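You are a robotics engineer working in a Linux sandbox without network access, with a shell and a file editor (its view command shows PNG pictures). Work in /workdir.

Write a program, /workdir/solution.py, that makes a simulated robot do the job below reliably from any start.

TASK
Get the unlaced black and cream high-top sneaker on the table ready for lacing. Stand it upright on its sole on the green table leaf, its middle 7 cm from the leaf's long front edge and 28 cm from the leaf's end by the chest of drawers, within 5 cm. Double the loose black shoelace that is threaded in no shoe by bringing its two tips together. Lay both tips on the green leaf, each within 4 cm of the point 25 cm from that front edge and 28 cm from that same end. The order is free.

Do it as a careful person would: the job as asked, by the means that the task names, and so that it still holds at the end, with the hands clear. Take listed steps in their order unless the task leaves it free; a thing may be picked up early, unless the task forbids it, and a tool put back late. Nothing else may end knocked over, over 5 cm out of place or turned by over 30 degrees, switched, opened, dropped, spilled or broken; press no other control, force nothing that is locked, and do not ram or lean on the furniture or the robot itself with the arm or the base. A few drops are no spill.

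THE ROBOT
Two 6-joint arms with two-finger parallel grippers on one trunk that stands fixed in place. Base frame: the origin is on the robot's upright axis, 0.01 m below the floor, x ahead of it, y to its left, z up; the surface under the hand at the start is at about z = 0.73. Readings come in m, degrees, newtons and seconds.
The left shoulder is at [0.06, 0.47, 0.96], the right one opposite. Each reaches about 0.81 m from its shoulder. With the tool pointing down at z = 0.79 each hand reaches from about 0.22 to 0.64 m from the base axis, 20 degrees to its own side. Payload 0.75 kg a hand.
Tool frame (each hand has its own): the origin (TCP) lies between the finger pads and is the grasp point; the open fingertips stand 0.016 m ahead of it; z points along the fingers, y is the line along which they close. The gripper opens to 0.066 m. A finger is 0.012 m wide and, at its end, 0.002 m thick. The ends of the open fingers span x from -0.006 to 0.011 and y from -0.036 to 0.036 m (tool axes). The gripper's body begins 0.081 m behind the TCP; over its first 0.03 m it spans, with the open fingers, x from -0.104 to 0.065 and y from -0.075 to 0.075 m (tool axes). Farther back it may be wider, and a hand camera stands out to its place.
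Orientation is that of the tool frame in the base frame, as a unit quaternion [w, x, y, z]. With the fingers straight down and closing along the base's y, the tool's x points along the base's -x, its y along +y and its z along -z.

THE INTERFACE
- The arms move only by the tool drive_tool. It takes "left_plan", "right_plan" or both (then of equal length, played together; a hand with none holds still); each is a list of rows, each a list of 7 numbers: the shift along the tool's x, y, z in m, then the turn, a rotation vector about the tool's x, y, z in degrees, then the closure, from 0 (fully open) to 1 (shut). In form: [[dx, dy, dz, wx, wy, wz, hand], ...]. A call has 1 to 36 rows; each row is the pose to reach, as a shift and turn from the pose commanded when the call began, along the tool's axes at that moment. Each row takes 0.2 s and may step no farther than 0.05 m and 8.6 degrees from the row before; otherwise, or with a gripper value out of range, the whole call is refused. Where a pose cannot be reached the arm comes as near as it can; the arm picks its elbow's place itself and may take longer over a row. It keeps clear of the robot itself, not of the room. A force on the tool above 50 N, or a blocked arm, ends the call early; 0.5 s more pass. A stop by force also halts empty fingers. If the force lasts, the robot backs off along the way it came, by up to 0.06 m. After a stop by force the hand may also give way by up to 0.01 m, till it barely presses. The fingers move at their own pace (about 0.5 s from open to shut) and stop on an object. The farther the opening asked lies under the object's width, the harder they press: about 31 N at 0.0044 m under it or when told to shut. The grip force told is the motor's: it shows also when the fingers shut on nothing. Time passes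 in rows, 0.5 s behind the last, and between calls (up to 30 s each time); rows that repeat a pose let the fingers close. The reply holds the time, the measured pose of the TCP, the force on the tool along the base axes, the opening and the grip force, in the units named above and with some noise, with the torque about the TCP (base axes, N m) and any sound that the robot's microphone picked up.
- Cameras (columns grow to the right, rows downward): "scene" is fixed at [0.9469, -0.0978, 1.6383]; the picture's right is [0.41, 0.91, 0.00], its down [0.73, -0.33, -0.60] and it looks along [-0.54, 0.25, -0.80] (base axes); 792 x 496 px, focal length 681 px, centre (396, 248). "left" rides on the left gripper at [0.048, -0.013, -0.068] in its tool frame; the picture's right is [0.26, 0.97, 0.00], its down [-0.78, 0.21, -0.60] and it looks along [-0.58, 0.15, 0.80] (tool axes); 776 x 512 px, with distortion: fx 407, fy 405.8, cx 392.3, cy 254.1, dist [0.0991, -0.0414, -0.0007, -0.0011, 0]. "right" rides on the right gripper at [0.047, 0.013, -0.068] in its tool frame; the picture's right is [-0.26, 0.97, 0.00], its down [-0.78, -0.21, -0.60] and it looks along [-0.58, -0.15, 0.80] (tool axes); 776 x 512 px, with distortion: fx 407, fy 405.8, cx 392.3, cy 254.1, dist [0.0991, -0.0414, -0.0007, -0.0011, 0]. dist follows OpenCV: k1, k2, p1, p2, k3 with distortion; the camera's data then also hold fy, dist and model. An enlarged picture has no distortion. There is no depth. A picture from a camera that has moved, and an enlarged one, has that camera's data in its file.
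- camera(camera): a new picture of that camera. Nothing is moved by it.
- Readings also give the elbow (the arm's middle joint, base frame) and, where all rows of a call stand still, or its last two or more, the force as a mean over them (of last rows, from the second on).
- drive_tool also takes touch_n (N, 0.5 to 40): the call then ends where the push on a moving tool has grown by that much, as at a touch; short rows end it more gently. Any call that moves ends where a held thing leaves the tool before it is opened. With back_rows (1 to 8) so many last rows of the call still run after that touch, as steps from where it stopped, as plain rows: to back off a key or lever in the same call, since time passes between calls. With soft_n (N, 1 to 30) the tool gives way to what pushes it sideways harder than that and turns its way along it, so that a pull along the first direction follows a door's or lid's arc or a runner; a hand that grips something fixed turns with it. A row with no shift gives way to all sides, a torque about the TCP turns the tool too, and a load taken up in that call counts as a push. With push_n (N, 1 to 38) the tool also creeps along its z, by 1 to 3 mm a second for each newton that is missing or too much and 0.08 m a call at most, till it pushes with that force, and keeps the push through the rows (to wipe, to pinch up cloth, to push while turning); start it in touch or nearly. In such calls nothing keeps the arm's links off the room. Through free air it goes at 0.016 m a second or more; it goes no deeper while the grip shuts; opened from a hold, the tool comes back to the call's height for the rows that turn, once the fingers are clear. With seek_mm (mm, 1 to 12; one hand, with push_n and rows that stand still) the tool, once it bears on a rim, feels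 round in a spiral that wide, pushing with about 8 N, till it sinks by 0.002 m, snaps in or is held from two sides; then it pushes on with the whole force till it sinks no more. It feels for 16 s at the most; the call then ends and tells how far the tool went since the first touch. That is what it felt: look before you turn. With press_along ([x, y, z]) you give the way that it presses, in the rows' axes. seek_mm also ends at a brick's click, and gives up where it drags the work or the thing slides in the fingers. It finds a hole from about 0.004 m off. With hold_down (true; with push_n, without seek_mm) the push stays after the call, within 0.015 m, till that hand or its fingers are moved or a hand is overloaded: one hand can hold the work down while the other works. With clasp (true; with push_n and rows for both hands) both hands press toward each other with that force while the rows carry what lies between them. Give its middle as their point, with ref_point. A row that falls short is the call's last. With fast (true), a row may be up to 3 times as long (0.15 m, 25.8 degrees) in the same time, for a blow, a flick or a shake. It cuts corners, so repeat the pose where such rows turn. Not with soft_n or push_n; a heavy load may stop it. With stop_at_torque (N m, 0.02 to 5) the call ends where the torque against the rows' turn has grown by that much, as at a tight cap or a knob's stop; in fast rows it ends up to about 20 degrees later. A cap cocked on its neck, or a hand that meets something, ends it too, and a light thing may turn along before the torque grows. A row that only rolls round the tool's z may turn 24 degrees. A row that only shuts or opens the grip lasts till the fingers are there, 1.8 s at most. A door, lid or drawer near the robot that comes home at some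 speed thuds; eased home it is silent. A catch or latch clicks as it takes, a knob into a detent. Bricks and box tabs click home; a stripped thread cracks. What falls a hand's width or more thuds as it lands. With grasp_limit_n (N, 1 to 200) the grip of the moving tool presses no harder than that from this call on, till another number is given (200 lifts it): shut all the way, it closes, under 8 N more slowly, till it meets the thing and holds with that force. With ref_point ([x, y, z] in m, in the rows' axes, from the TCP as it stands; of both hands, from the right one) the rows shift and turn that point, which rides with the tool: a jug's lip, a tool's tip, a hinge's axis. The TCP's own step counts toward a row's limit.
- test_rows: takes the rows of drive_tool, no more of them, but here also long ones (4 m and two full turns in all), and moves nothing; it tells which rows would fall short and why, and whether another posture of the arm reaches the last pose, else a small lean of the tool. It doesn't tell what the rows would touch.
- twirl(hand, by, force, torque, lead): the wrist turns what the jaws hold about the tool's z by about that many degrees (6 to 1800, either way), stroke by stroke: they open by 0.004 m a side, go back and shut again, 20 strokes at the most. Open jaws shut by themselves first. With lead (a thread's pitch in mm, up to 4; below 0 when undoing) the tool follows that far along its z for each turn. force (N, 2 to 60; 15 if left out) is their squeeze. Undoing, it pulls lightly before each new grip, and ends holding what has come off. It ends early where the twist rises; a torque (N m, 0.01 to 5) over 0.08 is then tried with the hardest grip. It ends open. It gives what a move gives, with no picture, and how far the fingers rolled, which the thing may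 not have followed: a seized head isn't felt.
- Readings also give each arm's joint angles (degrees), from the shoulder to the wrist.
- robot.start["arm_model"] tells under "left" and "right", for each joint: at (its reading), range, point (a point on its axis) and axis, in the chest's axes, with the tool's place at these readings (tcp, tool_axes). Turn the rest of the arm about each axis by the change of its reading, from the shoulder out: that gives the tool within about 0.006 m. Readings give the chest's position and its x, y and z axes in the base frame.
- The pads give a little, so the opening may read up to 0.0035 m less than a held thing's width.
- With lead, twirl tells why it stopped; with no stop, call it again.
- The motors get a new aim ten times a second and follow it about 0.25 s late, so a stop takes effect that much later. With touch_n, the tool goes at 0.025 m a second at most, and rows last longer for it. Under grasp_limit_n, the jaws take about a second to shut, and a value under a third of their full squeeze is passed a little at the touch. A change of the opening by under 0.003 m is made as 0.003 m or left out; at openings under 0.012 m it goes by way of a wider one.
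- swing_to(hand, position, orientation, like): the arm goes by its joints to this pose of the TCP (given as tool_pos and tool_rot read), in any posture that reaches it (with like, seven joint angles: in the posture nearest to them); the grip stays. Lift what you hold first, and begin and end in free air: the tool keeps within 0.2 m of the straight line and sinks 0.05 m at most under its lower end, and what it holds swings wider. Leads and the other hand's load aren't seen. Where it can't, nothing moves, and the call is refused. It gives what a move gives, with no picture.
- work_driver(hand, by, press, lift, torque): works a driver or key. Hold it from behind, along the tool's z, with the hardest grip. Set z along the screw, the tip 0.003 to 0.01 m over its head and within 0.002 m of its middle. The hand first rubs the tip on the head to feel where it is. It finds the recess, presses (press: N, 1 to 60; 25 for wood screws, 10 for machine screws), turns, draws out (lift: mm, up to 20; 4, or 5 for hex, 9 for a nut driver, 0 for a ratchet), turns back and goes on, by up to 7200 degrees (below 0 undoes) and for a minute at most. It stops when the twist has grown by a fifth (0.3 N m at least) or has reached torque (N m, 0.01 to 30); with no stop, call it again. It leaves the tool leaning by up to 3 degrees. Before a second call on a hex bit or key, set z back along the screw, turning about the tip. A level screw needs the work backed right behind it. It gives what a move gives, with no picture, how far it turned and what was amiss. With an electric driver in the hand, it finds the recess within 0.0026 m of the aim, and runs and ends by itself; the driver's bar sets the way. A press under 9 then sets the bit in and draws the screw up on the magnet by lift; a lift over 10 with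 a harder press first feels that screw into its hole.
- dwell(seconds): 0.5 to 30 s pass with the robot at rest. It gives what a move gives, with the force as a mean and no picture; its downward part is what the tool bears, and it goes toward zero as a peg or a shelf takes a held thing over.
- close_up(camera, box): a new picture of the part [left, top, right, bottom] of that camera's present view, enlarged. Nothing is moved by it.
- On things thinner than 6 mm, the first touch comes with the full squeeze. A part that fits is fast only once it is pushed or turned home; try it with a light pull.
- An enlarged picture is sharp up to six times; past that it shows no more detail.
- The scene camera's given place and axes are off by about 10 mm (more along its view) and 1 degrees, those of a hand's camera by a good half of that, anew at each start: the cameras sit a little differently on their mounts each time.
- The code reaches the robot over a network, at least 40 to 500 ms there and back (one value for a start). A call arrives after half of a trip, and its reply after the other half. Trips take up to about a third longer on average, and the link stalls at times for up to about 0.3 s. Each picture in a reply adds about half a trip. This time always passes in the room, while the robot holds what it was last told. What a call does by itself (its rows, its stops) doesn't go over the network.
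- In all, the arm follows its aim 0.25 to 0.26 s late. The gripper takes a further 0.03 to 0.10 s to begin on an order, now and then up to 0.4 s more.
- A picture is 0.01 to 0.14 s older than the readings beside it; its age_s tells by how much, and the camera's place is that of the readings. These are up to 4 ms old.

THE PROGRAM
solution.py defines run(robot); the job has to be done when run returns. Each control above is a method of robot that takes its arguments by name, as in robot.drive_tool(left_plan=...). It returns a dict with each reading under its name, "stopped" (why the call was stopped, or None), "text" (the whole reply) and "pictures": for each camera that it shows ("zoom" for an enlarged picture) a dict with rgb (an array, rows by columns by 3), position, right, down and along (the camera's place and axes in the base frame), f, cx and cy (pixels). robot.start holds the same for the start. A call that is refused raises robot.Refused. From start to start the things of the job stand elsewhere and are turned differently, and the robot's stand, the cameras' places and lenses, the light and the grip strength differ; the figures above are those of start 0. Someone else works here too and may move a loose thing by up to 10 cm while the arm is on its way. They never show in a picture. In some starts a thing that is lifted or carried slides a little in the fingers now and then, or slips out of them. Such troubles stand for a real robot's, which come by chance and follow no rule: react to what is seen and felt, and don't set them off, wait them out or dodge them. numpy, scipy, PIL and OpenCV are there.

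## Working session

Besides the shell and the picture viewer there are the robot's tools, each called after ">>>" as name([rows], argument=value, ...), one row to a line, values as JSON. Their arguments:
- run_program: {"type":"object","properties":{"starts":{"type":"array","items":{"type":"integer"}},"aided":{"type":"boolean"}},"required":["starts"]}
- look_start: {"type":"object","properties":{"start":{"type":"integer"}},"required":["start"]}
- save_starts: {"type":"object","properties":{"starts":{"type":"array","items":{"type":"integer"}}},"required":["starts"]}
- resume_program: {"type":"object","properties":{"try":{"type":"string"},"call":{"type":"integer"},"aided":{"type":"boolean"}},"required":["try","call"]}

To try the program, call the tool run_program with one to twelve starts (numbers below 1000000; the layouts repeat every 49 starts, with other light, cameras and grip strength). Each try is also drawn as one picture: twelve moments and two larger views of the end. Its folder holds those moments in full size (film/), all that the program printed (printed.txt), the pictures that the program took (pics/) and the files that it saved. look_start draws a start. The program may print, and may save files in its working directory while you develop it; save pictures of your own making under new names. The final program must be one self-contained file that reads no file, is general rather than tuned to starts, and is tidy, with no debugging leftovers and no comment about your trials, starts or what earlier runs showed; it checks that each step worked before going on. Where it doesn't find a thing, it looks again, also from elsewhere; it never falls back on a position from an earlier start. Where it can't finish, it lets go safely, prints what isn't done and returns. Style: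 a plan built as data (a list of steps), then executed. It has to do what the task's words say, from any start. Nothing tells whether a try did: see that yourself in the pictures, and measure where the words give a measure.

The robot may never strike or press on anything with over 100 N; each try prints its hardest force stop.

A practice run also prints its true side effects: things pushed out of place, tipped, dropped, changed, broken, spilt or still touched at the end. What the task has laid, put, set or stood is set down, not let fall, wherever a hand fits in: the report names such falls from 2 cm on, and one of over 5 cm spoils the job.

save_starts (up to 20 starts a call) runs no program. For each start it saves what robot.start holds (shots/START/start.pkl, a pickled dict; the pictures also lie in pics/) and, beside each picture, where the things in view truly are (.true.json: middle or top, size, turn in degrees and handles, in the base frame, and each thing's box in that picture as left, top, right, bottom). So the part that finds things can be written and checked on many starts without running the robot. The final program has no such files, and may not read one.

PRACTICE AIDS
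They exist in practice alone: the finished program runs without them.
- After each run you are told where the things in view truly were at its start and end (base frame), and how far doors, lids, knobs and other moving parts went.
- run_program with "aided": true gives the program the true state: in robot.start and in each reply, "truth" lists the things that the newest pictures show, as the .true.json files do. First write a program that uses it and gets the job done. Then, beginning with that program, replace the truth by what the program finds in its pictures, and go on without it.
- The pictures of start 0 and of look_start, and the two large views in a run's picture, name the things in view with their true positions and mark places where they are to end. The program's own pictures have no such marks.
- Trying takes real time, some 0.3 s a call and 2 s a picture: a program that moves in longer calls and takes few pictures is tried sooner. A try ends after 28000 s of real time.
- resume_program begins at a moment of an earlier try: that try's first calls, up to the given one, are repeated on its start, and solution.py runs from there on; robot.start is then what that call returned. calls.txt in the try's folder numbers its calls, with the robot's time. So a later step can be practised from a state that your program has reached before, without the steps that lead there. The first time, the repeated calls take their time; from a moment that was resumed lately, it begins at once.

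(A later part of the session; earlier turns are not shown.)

```bash
cd /workdir/dev; sed -n 1,520p sol.py
```

```text
"""Stand the high-top sneaker on the green leaf and lay the loose lace's two tips together.

Poses are 4 x 4 matrices. Unless a name says otherwise they are in the leaf's frame: the origin is
the corner between its long front edge and its end by the chest of drawers, x runs away from the
front edge, y away from that end, and z up from its top. Everything is found with the hands' cameras.
"""
from collections import Counter, namedtuple
from contextlib import suppress
from functools import partial
from itertools import cycle, product

import cv2
import numpy as np
from numpy.linalg import inv, norm
from scipy.ndimage import median_filter
from scipy.optimize import minimize
from scipy.spatial.transform import Rotation

SHOE_GOAL = np.array([0.07, 0.28])
TIP_GOAL = np.array([0.25, 0.28])
HANDS = ("right", "left")
OPEN = 0.066
FINGERTIP = 0.016
rad = np.radians


class Setback(Exception):
    """A move that did not go as planned."""


class OutOfReach(Setback):
    """Neither hand can get at a thing."""


# ---------------------------------------------------------------- geometry

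def vec(*parts):
    return np.stack(np.broadcast_arrays(*parts), -1).astype(float)


def unit(v):
    return v / (norm(v, axis=-1, keepdims=True) + 1e-12)


def wrap(angle):
    return (angle + np.pi) % (2 * np.pi) - np.pi


def grid(*axes):
    """All combinations of the values, as one flat array for each axis."""
    return [a.ravel() for a in np.meshgrid(*axes, indexing="ij")]


def frame(rotation, position):
    position = np.asarray(position, float)
    pose = np.zeros(np.broadcast_shapes(rotation.shape[:-2], position.shape[:-1]) + (4, 4))
    pose[..., :3, :3], pose[..., :3, 3], pose[..., 3, 3] = rotation, position, 1
    return pose


def turn(rotvec):
    rotvec = np.asarray(rotvec, float)
    return Rotation.from_rotvec(rotvec.reshape(-1, 3)).as_matrix().reshape(rotvec.shape + (3,))


def rotvec_of(pose):
    return Rotation.from_matrix(pose[..., :3, :3].reshape(-1, 3, 3)).as_rotvec().reshape(pose.shape[:-2] + (3,))


def about_y(angle):
    return turn(vec(0, angle, 0))


def about_z(angle):
    return turn(vec(0, 0, angle))


def planar(x, y, yaw, z=0):
    return frame(about_z(yaw), vec(x, y, z))


def yaw_of(pose):
    return np.arctan2(pose[..., 1, 0], pose[..., 0, 0])


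def bearing(way):
    return np.arctan2(way[..., 1], way[..., 0])


def place_of(pose):
    return pose[..., :3, 3]


def apart(first, second):
    return norm(place_of(first) - place_of(second), axis=-1)


def apply(pose, points):
    """Points (n x 3) in one pose or in each of many."""
    points = np.asarray(points, float)
    return points @ np.swapaxes(pose[..., :3, :3], -1, -2) + (pose[:3, 3] if pose.ndim == 2 else pose[..., None, :3, 3])


def shifted(pose, shift):
    return frame(pose[..., :3, :3], place_of(pose) + shift)


def raised(pose, height):
    return shifted(pose, vec(0, 0, height))


def backed(pose, way):
    """The tool drawn back along its fingers."""
    return shifted(pose, -way * pose[..., :3, 2])


def angle_between(first, second):
    return norm(rotvec_of(inv(first) @ second), axis=-1)


def blend(first, last, shares):
    """Poses on the straight way between two; the shares make a new first axis."""
    shares = np.reshape(shares, (-1,) + (1,) * (max(first.ndim, last.ndim) - 1))
    return frame(first[..., :3, :3] @ turn(shares * rotvec_of(inv(first) @ last)),
                 place_of(first) + shares * (place_of(last) - place_of(first)))


def pointing(yaw, tilt=0.0, towards=0.0):
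    """Fingers down and turned by yaw, then tilted so that they point toward an azimuth."""
    return turn(vec(tilt * np.sin(towards), -tilt * np.cos(towards), 0)) @ about_z(yaw) @ np.diag([-1.0, 1, -1])


def jacobian(function, x, step=1e-5):
    value = function(x)
    return value, np.array([(function(x + e) - value) / step for e in np.eye(len(x)) * step]).T


def polish(cost, x, steps):
    """Local minimum of a cost; the steps give the scale of each unknown."""
    simplex = np.vstack([np.zeros(len(x)), np.eye(len(x))])
    found = minimize(lambda d: cost(x + d * steps), simplex[0], method="Nelder-Mead",
                     options=dict(initial_simplex=simplex, xatol=0.03, fatol=np.inf))
    return x + found.x * steps


# ---------------------------------------------------------------- the arms' kinematics

SHOULDER = {"left": np.array([0.06, 0.47, 0.96]), "right": np.array([0.06, -0.47, 0.96])}
UPPER_ARM, FOREARM, HAND = 0.3059, 0.3, 0.2


def to_wrist(hand, tool):
    return place_of(backed(tool, HAND)) - SHOULDER[hand]


def joints(hand, tool):
    """Azimuth, slope of the upper arm, bend of the elbow and the wrist's three angles for a pose in the base frame."""
    wrist = to_wrist(hand, tool)
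    span = norm(wrist, axis=-1)
    azimuth, slope = np.arctan2(wrist[..., 1], wrist[..., 0]), np.arccos(wrist[..., 2] / span)

    def corner(near, far):
        return np.arccos(np.clip((near ** 2 + span ** 2 - far ** 2) / (2 * near * span), -1, 1))

    upper, fore = slope - corner(UPPER_ARM, FOREARM), slope + corner(FOREARM, UPPER_ARM)
    m = np.swapaxes(about_z(azimuth) @ about_y(fore), -1, -2) @ tool[..., :3, :3]
    return vec(azimuth, upper, fore - upper, np.arctan2(m[..., 1, 2], m[..., 0, 2]),
               np.arccos(np.clip(m[..., 2, 2], -1, 1)), np.arctan2(m[..., 2, 1], -m[..., 2, 0]))


def tool_at(hand, angles):
    azimuth, upper, elbow, twist, bend, roll = np.moveaxis(angles, -1, 0)
    upper_arm = about_z(azimuth) @ about_y(upper)
    forearm = upper_arm @ about_y(elbow)
    rotation = forearm @ about_z(twist) @ about_y(bend) @ about_z(roll)
    return frame(rotation, SHOULDER[hand] + (UPPER_ARM * upper_arm + FOREARM * forearm + HAND * rotation)[..., 2])


def swung(tool, shoulder, by):
    """The pose turned about the upright axis through a shoulder."""
    pivot = planar(*shoulder[:2], 0)
    return pivot @ planar(0, 0, by) @ inv(pivot) @ tool


def strain(angles):
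    """0 for an easy posture, rising near the joints' limits, infinite beyond them."""
    _, upper, elbow, twist, bend, roll = np.moveaxis(np.degrees(angles), -1, 0)
    room = vec((79.5 - upper) / 6, (elbow - 20) / 14, (150 - elbow) / 15, (150 - abs(twist)) / 30,
               (bend - 6) / 12, (121 - bend) / 12, (168 - abs(roll)) / 20)
    return np.where(room.min(-1) < 0, np.inf, (np.clip(1 - room, 0, 1) ** 2).sum(-1))


def play(angles):
    """How far a joint's command has to run ahead before its friction gives way. The shoulder's grows with its load."""
    span = UPPER_ARM * np.sin(angles[1]) + FOREARM * np.sin(angles[1] + angles[2])
    return rad([0.15, 0.2 + 3.4 * span ** 2, 0.45, 0, 0, 0])


def joint_twists(hand, tool):
    """How the tool turns and shifts for a small error in each joint."""
    azimuth, upper, elbow, twist, _, _ = joints(hand, tool)
    forearm = about_z(azimuth) @ about_y(upper + elbow)
    wrist = place_of(backed(tool, HAND))
    axes = np.array([[0, 0, 1], forearm[:, 1], forearm[:, 1], forearm[:, 2], (forearm @ about_z(twist))[:, 1], tool[:3, 2]])
    pivots = np.array([SHOULDER[hand], SHOULDER[hand], wrist - FOREARM * forearm[:, 2], wrist, wrist, wrist])
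    return np.c_[axes, np.cross(axes, place_of(tool) - pivots)]


# ---------------------------------------------------------------- pictures

def blur(image, sigma):
    return cv2.GaussianBlur(image, (0, 0), sigma)


def sample(image, pixels, outside=0.0):
    """The image's values at any array of (column, row) places."""
    flat = np.asarray(pixels, np.float32).reshape(-1, 2)
    padded = np.vstack([flat, np.zeros((1024 - len(flat) % 1024, 2), np.float32)]).reshape(-1, 1024, 2)
    values = cv2.remap(image, padded, None, cv2.INTER_LINEAR, borderValue=outside)
    return values.ravel()[:len(flat)].reshape(np.shape(pixels)[:-1])


def camera_pose(picture):
    axes = np.array([picture["right"], picture["down"], picture["along"]], float).T
    return frame(Rotation.from_matrix(axes).as_matrix(), picture["position"])


class Lens:
    def __init__(self, picture):
        self.focal = np.array([picture["f"], picture.get("fy", picture["f"])])
        self.centre = np.array([picture["cx"], picture["cy"]])
        self.distortion = np.array(picture.get("dist", np.zeros(5)), float)
        self.shape = picture["rgb"].shape[:2]

    def pixels(self, points):
        depth = np.maximum(points[..., 2], 1e-3)
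        x, y = points[..., 0] / depth, points[..., 1] / depth
        k1, k2, p1, p2, k3 = self.distortion
        r = np.minimum(x * x + y * y, 1.5)
        return np.stack([x * k + 2 * p1 * x * y + p2 * (r + 2 * x * x),
                         y * k + 2 * p2 * x * y + p1 * (r + 2 * y * y)], -1) * self.focal + self.centre

    def rays(self, pixels):
        if not len(pixels):
            return np.zeros((0, 3))
        plain = (np.asarray(pixels, float) - self.centre) / self.focal
        xy = cv2.undistortPoints(plain.reshape(-1, 1, 2), np.eye(3), self.distortion).reshape(-1, 2)
        return np.c_[xy, np.ones(len(xy))]


def finger_outlines(opening):
    """The edges of both fingers as the hand's camera sees them, in the tool's frame."""
    back = np.linspace(0, 0.045, 12)[:, None]
    edge = np.vstack([[0.0086, 0, FINGERTIP] + back[::-1] * [0.251, 0.292, -1],
                      [-0.0012, 0, FINGERTIP] + back * [-0.272, 0.051, -1]]) + [0, opening / 2, 0]
    return np.array([edge * [1, -1, 1], edge])


def finger_mask(lens, mount, opening):
    mask = np.zeros(lens.shape, np.uint8)
    for side, outline in zip((-1, 1), finger_outlines(opening)):
        q = lens.pixels(apply(inv(mount), outline))
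        beyond = [q[-1] + 600 * unit(q[-1] - q[-2]), [lens.centre[0] + side * 1500, 1500], q[0] + 600 * unit(q[0] - q[1])]
        cv2.fillPoly(mask, [np.vstack([q, beyond]).round().astype(np.int32)], 1)
    return mask


class View:
    """A hand's picture, sorted into green, bright and black by measures that shadows and exposure leave alone."""

    def __init__(self, picture, mount, opening=OPEN):
        self.lens, self.pose = Lens(picture), None
        fingers = finger_mask(self.lens, mount, opening)
        self.free = cv2.dilate(fingers, cv2.getStructuringElement(cv2.MORPH_ELLIPSE, (15, 15))) == 0
        rgb = blur(picture["rgb"].astype(np.float32), 0.7)
        grey = rgb[fingers > 0] + 0.5
        rgb /= np.median(grey / grey.mean(1, keepdims=True), axis=0)
        tint = np.log(rgb + 4) - np.log(rgb[..., :1] + 4)
        light = rgb.mean(2)
        leaf = (blur(tint[..., 1], 2) > 0.12) & self.free & (light < 140)
        if leaf.sum() > 25000 and np.median(tint[..., 1][leaf]) > 0.2:
            level, shade = np.median(light[leaf]), np.median(tint[..., 1][leaf])
        else:
            level, shade = np.percentile(light[self.free], 97) / 4.2, 0.28
        self.light = light / np.float32(level)
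        self.green = tint[..., 1] / np.float32(shade)
        self.yellow = -tint[..., 2]
        self.bright = np.clip((self.light - 1.2) / 1.2, 0, 1)
        self.black = np.clip(1 - np.clip(self.green, 0, 1) - self.bright, 0, 1)

    def pixels(self, points):
        return self.lens.pixels(apply(inv(self.pose), points.reshape(-1, 3))).reshape(points.shape[:-1] + (2,))

    def known(self, image):
        """The image with nan where the fingers hide the room."""
        return np.where(self.free, image, np.nan).astype(np.float32)


def fit_mount(pictures, mount):
    """The camera's true place on its hand, from where the open fingers show."""
    views = [View(picture, mount) for picture in pictures]
    room, lens, outlines = np.mean([1 - view.black for view in views], 0), views[0].lens, finger_outlines(OPEN)

    def contrast(offset, image, gap):
        q = lens.pixels((outlines - place_of(mount) - offset[..., None, None, :]) @ mount[:3, :3])
        middle, way = (q[..., 1:, :] + q[..., :-1, :]) / 2, unit(np.diff(q, axis=-2))
        out = gap * way[..., ::-1] * [1, -1] * np.array([1, -1])[:, None, None]
        step = sample(image, middle + out, np.nan) - sample(image, middle - out, np.nan)
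        step = np.nan_to_num(np.minimum(step, 0.5))
        return step.sum((-1, -2)) + 3 * step[..., step.shape[-1] // 2].sum(-1)

    offsets = vec(*grid(*[np.linspace(-0.016, 0.016, 25)] * 3))
    offset = offsets[contrast(offsets, blur(room, 3), 6).argmax()]
    for sigma, gap in ((2.5, 4), (1.2, 2)):
        image = blur(room, sigma)
        offset = polish(lambda d: -contrast(d, image, gap), offset, 0.0007)
    return shifted(mount, offset)


# ---------------------------------------------------------------- the leaf

# The green top's front, back and end borders: a point on each, its way with the green to the right, and its normal.
BORDER_POINT = np.array([[0.006, 0, 0], [0.294, 0, 0], [0, 0.001, 0]])
BORDER_WAY = np.array([[0, 1, 0], [0, -1, 0], [-1, 0, 0]])
BORDER_NORMAL = np.array([[1, 0, 0], [1, 0, 0], [0, 1, 0]])


def border_rays(view):
    """Rays through the places where green meets the light rim, and rays a little farther along that border."""
    edges = cv2.Canny(np.clip(np.sqrt(view.light) * 100, 0, 255).astype(np.uint8), 30, 60, L2gradient=True) > 0
    rows, columns = np.nonzero(edges & view.free)
    smooth, green, q = blur(view.light, 1.5), blur(view.green, 1.5), vec(columns, rows)
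    out = unit(vec(cv2.Sobel(smooth, -1, 1, 0)[rows, columns], cv2.Sobel(smooth, -1, 0, 1)[rows, columns]))
    inner, outer = q - 5 * out, q + 3 * out
    good = ((sample(green, inner) > 0.5) & (sample(view.light, inner) < 1.7) & (sample(view.light, outer) > 1.8)
            & (sample(green, outer) < 0.5) & (sample(view.yellow, outer) < 0.12))
    every = max(1, good.sum() // 500)
    q, out = q[good][::every], out[good][::every]
    return view.lens.rays(q), view.lens.rays(q + 3 * out[:, ::-1] * [-1, 1])


def on_table(camera, rays):
    ways = rays @ camera[:3, :3].T
    return place_of(camera) - ways * camera[2, 3] / np.minimum(ways[:, 2:], -0.05)


def border_kinds(camera, rays, further, cosine):
    """Which border each piece runs along (-1 for none), and how far beside it it lies."""
    points = on_table(camera, rays)
    agreement = unit(on_table(camera, further) - points) @ BORDER_WAY.T
    kind = np.where(agreement.max(1) > cosine, agreement.argmax(1), -1)
    return kind, ((points - BORDER_POINT[kind]) * BORDER_NORMAL[kind]).sum(1)


def rough_leaf(cameras, borders, height=0.72):
    """The leaf's pose in the base frame to a few centimetres, by a vote of its borders; None if it is not seen."""
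    best, bins = (0, None), np.arange(-1, 1, 0.005)
    for yaw in rad(np.arange(-70, 71, 2)):
        leaf = planar(0, 0, yaw, height)
        kind, beside = np.hstack([border_kinds(inv(leaf) @ camera, *rays, 0.99) for camera, rays in zip(cameras, borders)])
        votes = [np.convolve(np.histogram(beside[which], bins)[0], np.bartlett(19), "same")
                 for which in ((kind == 0) | (kind == 1), kind == 2)]
        score = sum(np.sqrt(vote.max()) for vote in votes)
        if score > best[0] and min(vote.max() for vote in votes) > 30:
            best = score, leaf @ planar(*[bins[vote.argmax()] for vote in votes], 0)
    return best[1]


def off_border(camera, rays, kind):
    """The rays' angles (milliradians) off the borders that they should meet."""
    normal = np.cross(BORDER_POINT[kind] - place_of(camera), BORDER_WAY[kind]) @ camera[:3, :3]
    return 1000 * (normal * rays).sum(1) / norm(normal[:, :2], axis=1)


def straight_part(rays):
    """Two rays that stand for the longest straight run among many, and how many lie in that run."""
    xy = rays[:, :2]
    first, second = np.random.default_rng(0).integers(len(xy), size=(2, 200))
    normal = unit(xy[first] - xy[second])[:, ::-1] * [-1, 1]
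    near = (abs(normal @ xy.T - (normal * xy[first]).sum(1)[:, None]) < 0.003) & (first != second)[:, None]
    run = xy[near[near.sum(1).argmax()]]
    way = np.linalg.svd(run - run.mean(0), full_matrices=False)[2][0]
    return np.c_[run.mean(0) + np.outer([-1, 1], way) * (run @ way).std(), [1, 1]], len(run)


class Atlas:
    """Where the leaf stands and by how much each arm's joints are off their readings, learnt from borders and touches."""
    JOINT_ERROR = rad([0.4, 0.4, 0.5, 2, 1.5, 3])
    PASSING_ERROR = np.r_[rad([0.1, 0.12, 0.15, 0.4, 0.4, 0.6]), [0.001] * 3]

    def __init__(self, leaf):
        self.prior = self.state = np.r_[place_of(leaf), yaw_of(leaf), np.zeros(12)]
        self.spread = np.r_[0.03, 0.03, 0.012, 0.06, self.JOINT_ERROR, self.JOINT_ERROR]
        self.covariance, self.findings = np.diag(self.spread ** 2), []

    @property
    def leaf(self):
        return planar(*self.state[[0, 1, 3, 2]])

    @classmethod
    def locator(cls, hand, reading):
        """The tool's true pose at a reading, as a function of the state and of that moment's own errors."""
        twists, first = joint_twists(hand, reading), 4 + 6 * HANDS.index(hand)

        def locate(state, passing=np.zeros(9)):
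            passing = passing * cls.PASSING_ERROR
            error = (state[first:first + 6] + passing[:6]) @ twists
            tool = frame(turn(error[:3]) @ reading[:3, :3], place_of(reading) + error[3:] + passing[6:])
            return inv(planar(*state[[0, 1, 3, 2]])) @ tool
        return locate

    def true(self, hand, reading):
        return self.locator(hand, reading)(self.state)

    def reading(self, hand, tool):
        """What the arm has to read for its tool to be at a pose."""
        reading = self.leaf @ tool
        for _ in range(2):
            reading = reading @ inv(self.true(hand, reading)) @ tool
        return reading

    def learn(self, locate, misfit):
        """Take in a measurement: a misfit of the tool's pose, in standard deviations. Gives that pose as a function."""
        slope = jacobian(lambda passing: misfit(locate(self.state, passing)), np.zeros(9), 1e-3)[1]
        noise = slope @ slope.T + np.eye(len(slope))
        weight = inv(np.linalg.cholesky(noise))
        self.findings.append(lambda state: weight @ misfit(locate(state)))
        for _ in range(2):
            value, change = jacobian(lambda state: np.concatenate(
                [(state - self.prior) / self.spread] + [finding(state) for finding in self.findings]), self.state)
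            self.covariance = inv(change.T @ change)
            self.state = self.state - self.covariance @ change.T @ value
        return lambda: locate(self.state, -slope.T @ np.linalg.solve(noise, misfit(locate(self.state))))

    def learn_borders(self, locate, mount, rays, further):
        """Take in the borders that a picture shows. Gives the tool's pose at that picture as a function."""
        kind, _ = border_kinds(locate(self.state) @ mount, rays, further, 0.95)
        off, change = jacobian(lambda state: off_border(locate(state) @ mount, rays, kind), self.state)
        likely = off ** 2 < 3.5 ** 2 * (((change @ self.covariance) * change).sum(1) + 100)
        lines = []
        for border in range(3):
            chosen = likely & (kind == border)
            if chosen.sum() >= 20:
                ends, count = straight_part(rays[chosen])
                if count >= 20 and norm(ends[0] - ends[1]) > 0.04:
                    lines += [(end, border, 1 + 7.5 / np.sqrt(count)) for end in ends]
        if not lines:
            return lambda: locate(self.state)
        ends, borders, errors = map(np.array, zip(*lines))
        return self.learn(locate, lambda tool: off_border(tool @ mount, ends, borders) / errors)


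# ---------------------------------------------------------------- the sneaker

# Its cross sections in its own frame (x toward the toe, from its middle): half width, height, middle and squareness.
SHOE_X, SHOE_WIDTH, SHOE_HEIGHT, SHOE_MIDDLE = 0.001 * np.array([
    [-144, -138, -131, -122, -105, -80, -55, -35, -15, 10, 35, 60, 90, 120, 137, 144],
    [2, 21, 28, 34, 40, 42, 40, 39, 40, 46, 51, 54, 51, 38, 22, 2],
    [25, 84, 134, 145, 151, 151, 147, 139, 122, 92, 77, 65, 56, 50, 40, 25],
    [0, 0, -1, -1, -1, -1, 1, 3, 4, 4, 3, 0, -2, -3, -3, -3]])
SHOE_POWER = [2.6, 2.3, 2, 3, 6.6, 12, 10, 4.3, 2.8, 2.4, 2.6, 2.6, 2.4, 2.6, 2.6, 2.6]
SHOE_BOXES = [((first, -width, 0), (last, width, height)) for first, last, width, height in 0.001 * np.array(
    [[-144, -125, 32, 145], [-125, -25, 44, 150], [-25, 5, 44, 125], [5, 50, 52, 98], [50, 115, 52, 68], [115, 144, 38, 52]])]
COLLAR, RIM = planar(-0.08, -0.001, 0), np.array([0.044, 0.032])
ON_ITS_SIDE = [frame(turn([side * np.pi / 2, 0, 0]), [0, side * 0.075, 0.048]) for side in (-1, 1)]
Skin = namedtuple("Skin", "points areas cream")


def upright(shoe):
    return shoe[2, 2] > 0.9


def shoe_section(x):
    return [np.interp(x, SHOE_X, column) for column in (SHOE_WIDTH, SHOE_HEIGHT, SHOE_MIDDLE, SHOE_POWER)]


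def in_shoe(points):
    x, y, z = np.moveaxis(points, -1, 0)
    width, height, middle, power = shoe_section(x)
    return abs((y - middle) / width) ** power + abs(z / height) ** power < 1


def evenly(curve, count):
    """Points at equal distances along a curve."""
    way = np.r_[0, np.cumsum(norm(np.diff(curve, axis=0), axis=1))]
    return vec(*[np.interp(np.linspace(0, way[-1], count), way, column) for column in curve.T])


def shoe_skin(step):
    """Points on the sneaker, their outward normals scaled by area, and which of them are cream."""
    cos, sin = np.cos(np.linspace(0, np.pi, 90)), np.sin(np.linspace(0, np.pi, 90))
    mesh = []
    for x in evenly(vec(SHOE_X, SHOE_WIDTH), int(0.36 / step))[:, 0]:
        width, height, middle, power = shoe_section(x)
        radius = (abs(cos) ** power + abs(sin) ** power) ** (-1 / power)
        mesh.append(evenly(vec(x, middle + width * radius * cos, height * radius * sin), int(0.3 / step)))
    mesh = np.array(mesh)
    points = ((mesh[1:, 1:] + mesh[:-1, 1:] + mesh[1:, :-1] + mesh[:-1, :-1]) / 4).reshape(-1, 3)
    areas = np.cross(mesh[:-1, 1:] - mesh[1:, :-1], mesh[1:, 1:] - mesh[:-1, :-1]).reshape(-1, 3) / 2
    x, _, z = points.T
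    side = (x > np.where(z > 0.08, -0.112, -0.088)) & (x < 0.02) & (z < np.interp(x, [-0.088, -0.045, 0.02], [0.096, 0.101, 0.068]))
    cap = (x > 0.069) & (x < 0.128) & (z > 0.044)
    return Skin(points, areas, (z < 0.033) | side | cap)


COARSE_SKIN, FINE_SKIN = shoe_skin(0.02), shoe_skin(0.005)


def unhidden(view, shoe):
    """The skin without what the sneaker itself hides from a view."""
    points = FINE_SKIN.points
    sight = unit(apply(inv(shoe), place_of(view.pose)) - points) * np.linspace(0.03, 0.18, 6)[:, None, None]
    shown = ~in_shoe(points + 0.003 * unit(FINE_SKIN.areas) + sight).any(0)
    return Skin(*[part[shown] for part in FINE_SKIN])


def shoe_match(view, images, poses, skin):
    """The solid angle in which a view agrees with the sneaker at each pose, less that in which it does not; and that seen."""
    towards = apply(inv(poses), place_of(view.pose)[None]) - skin.points
```

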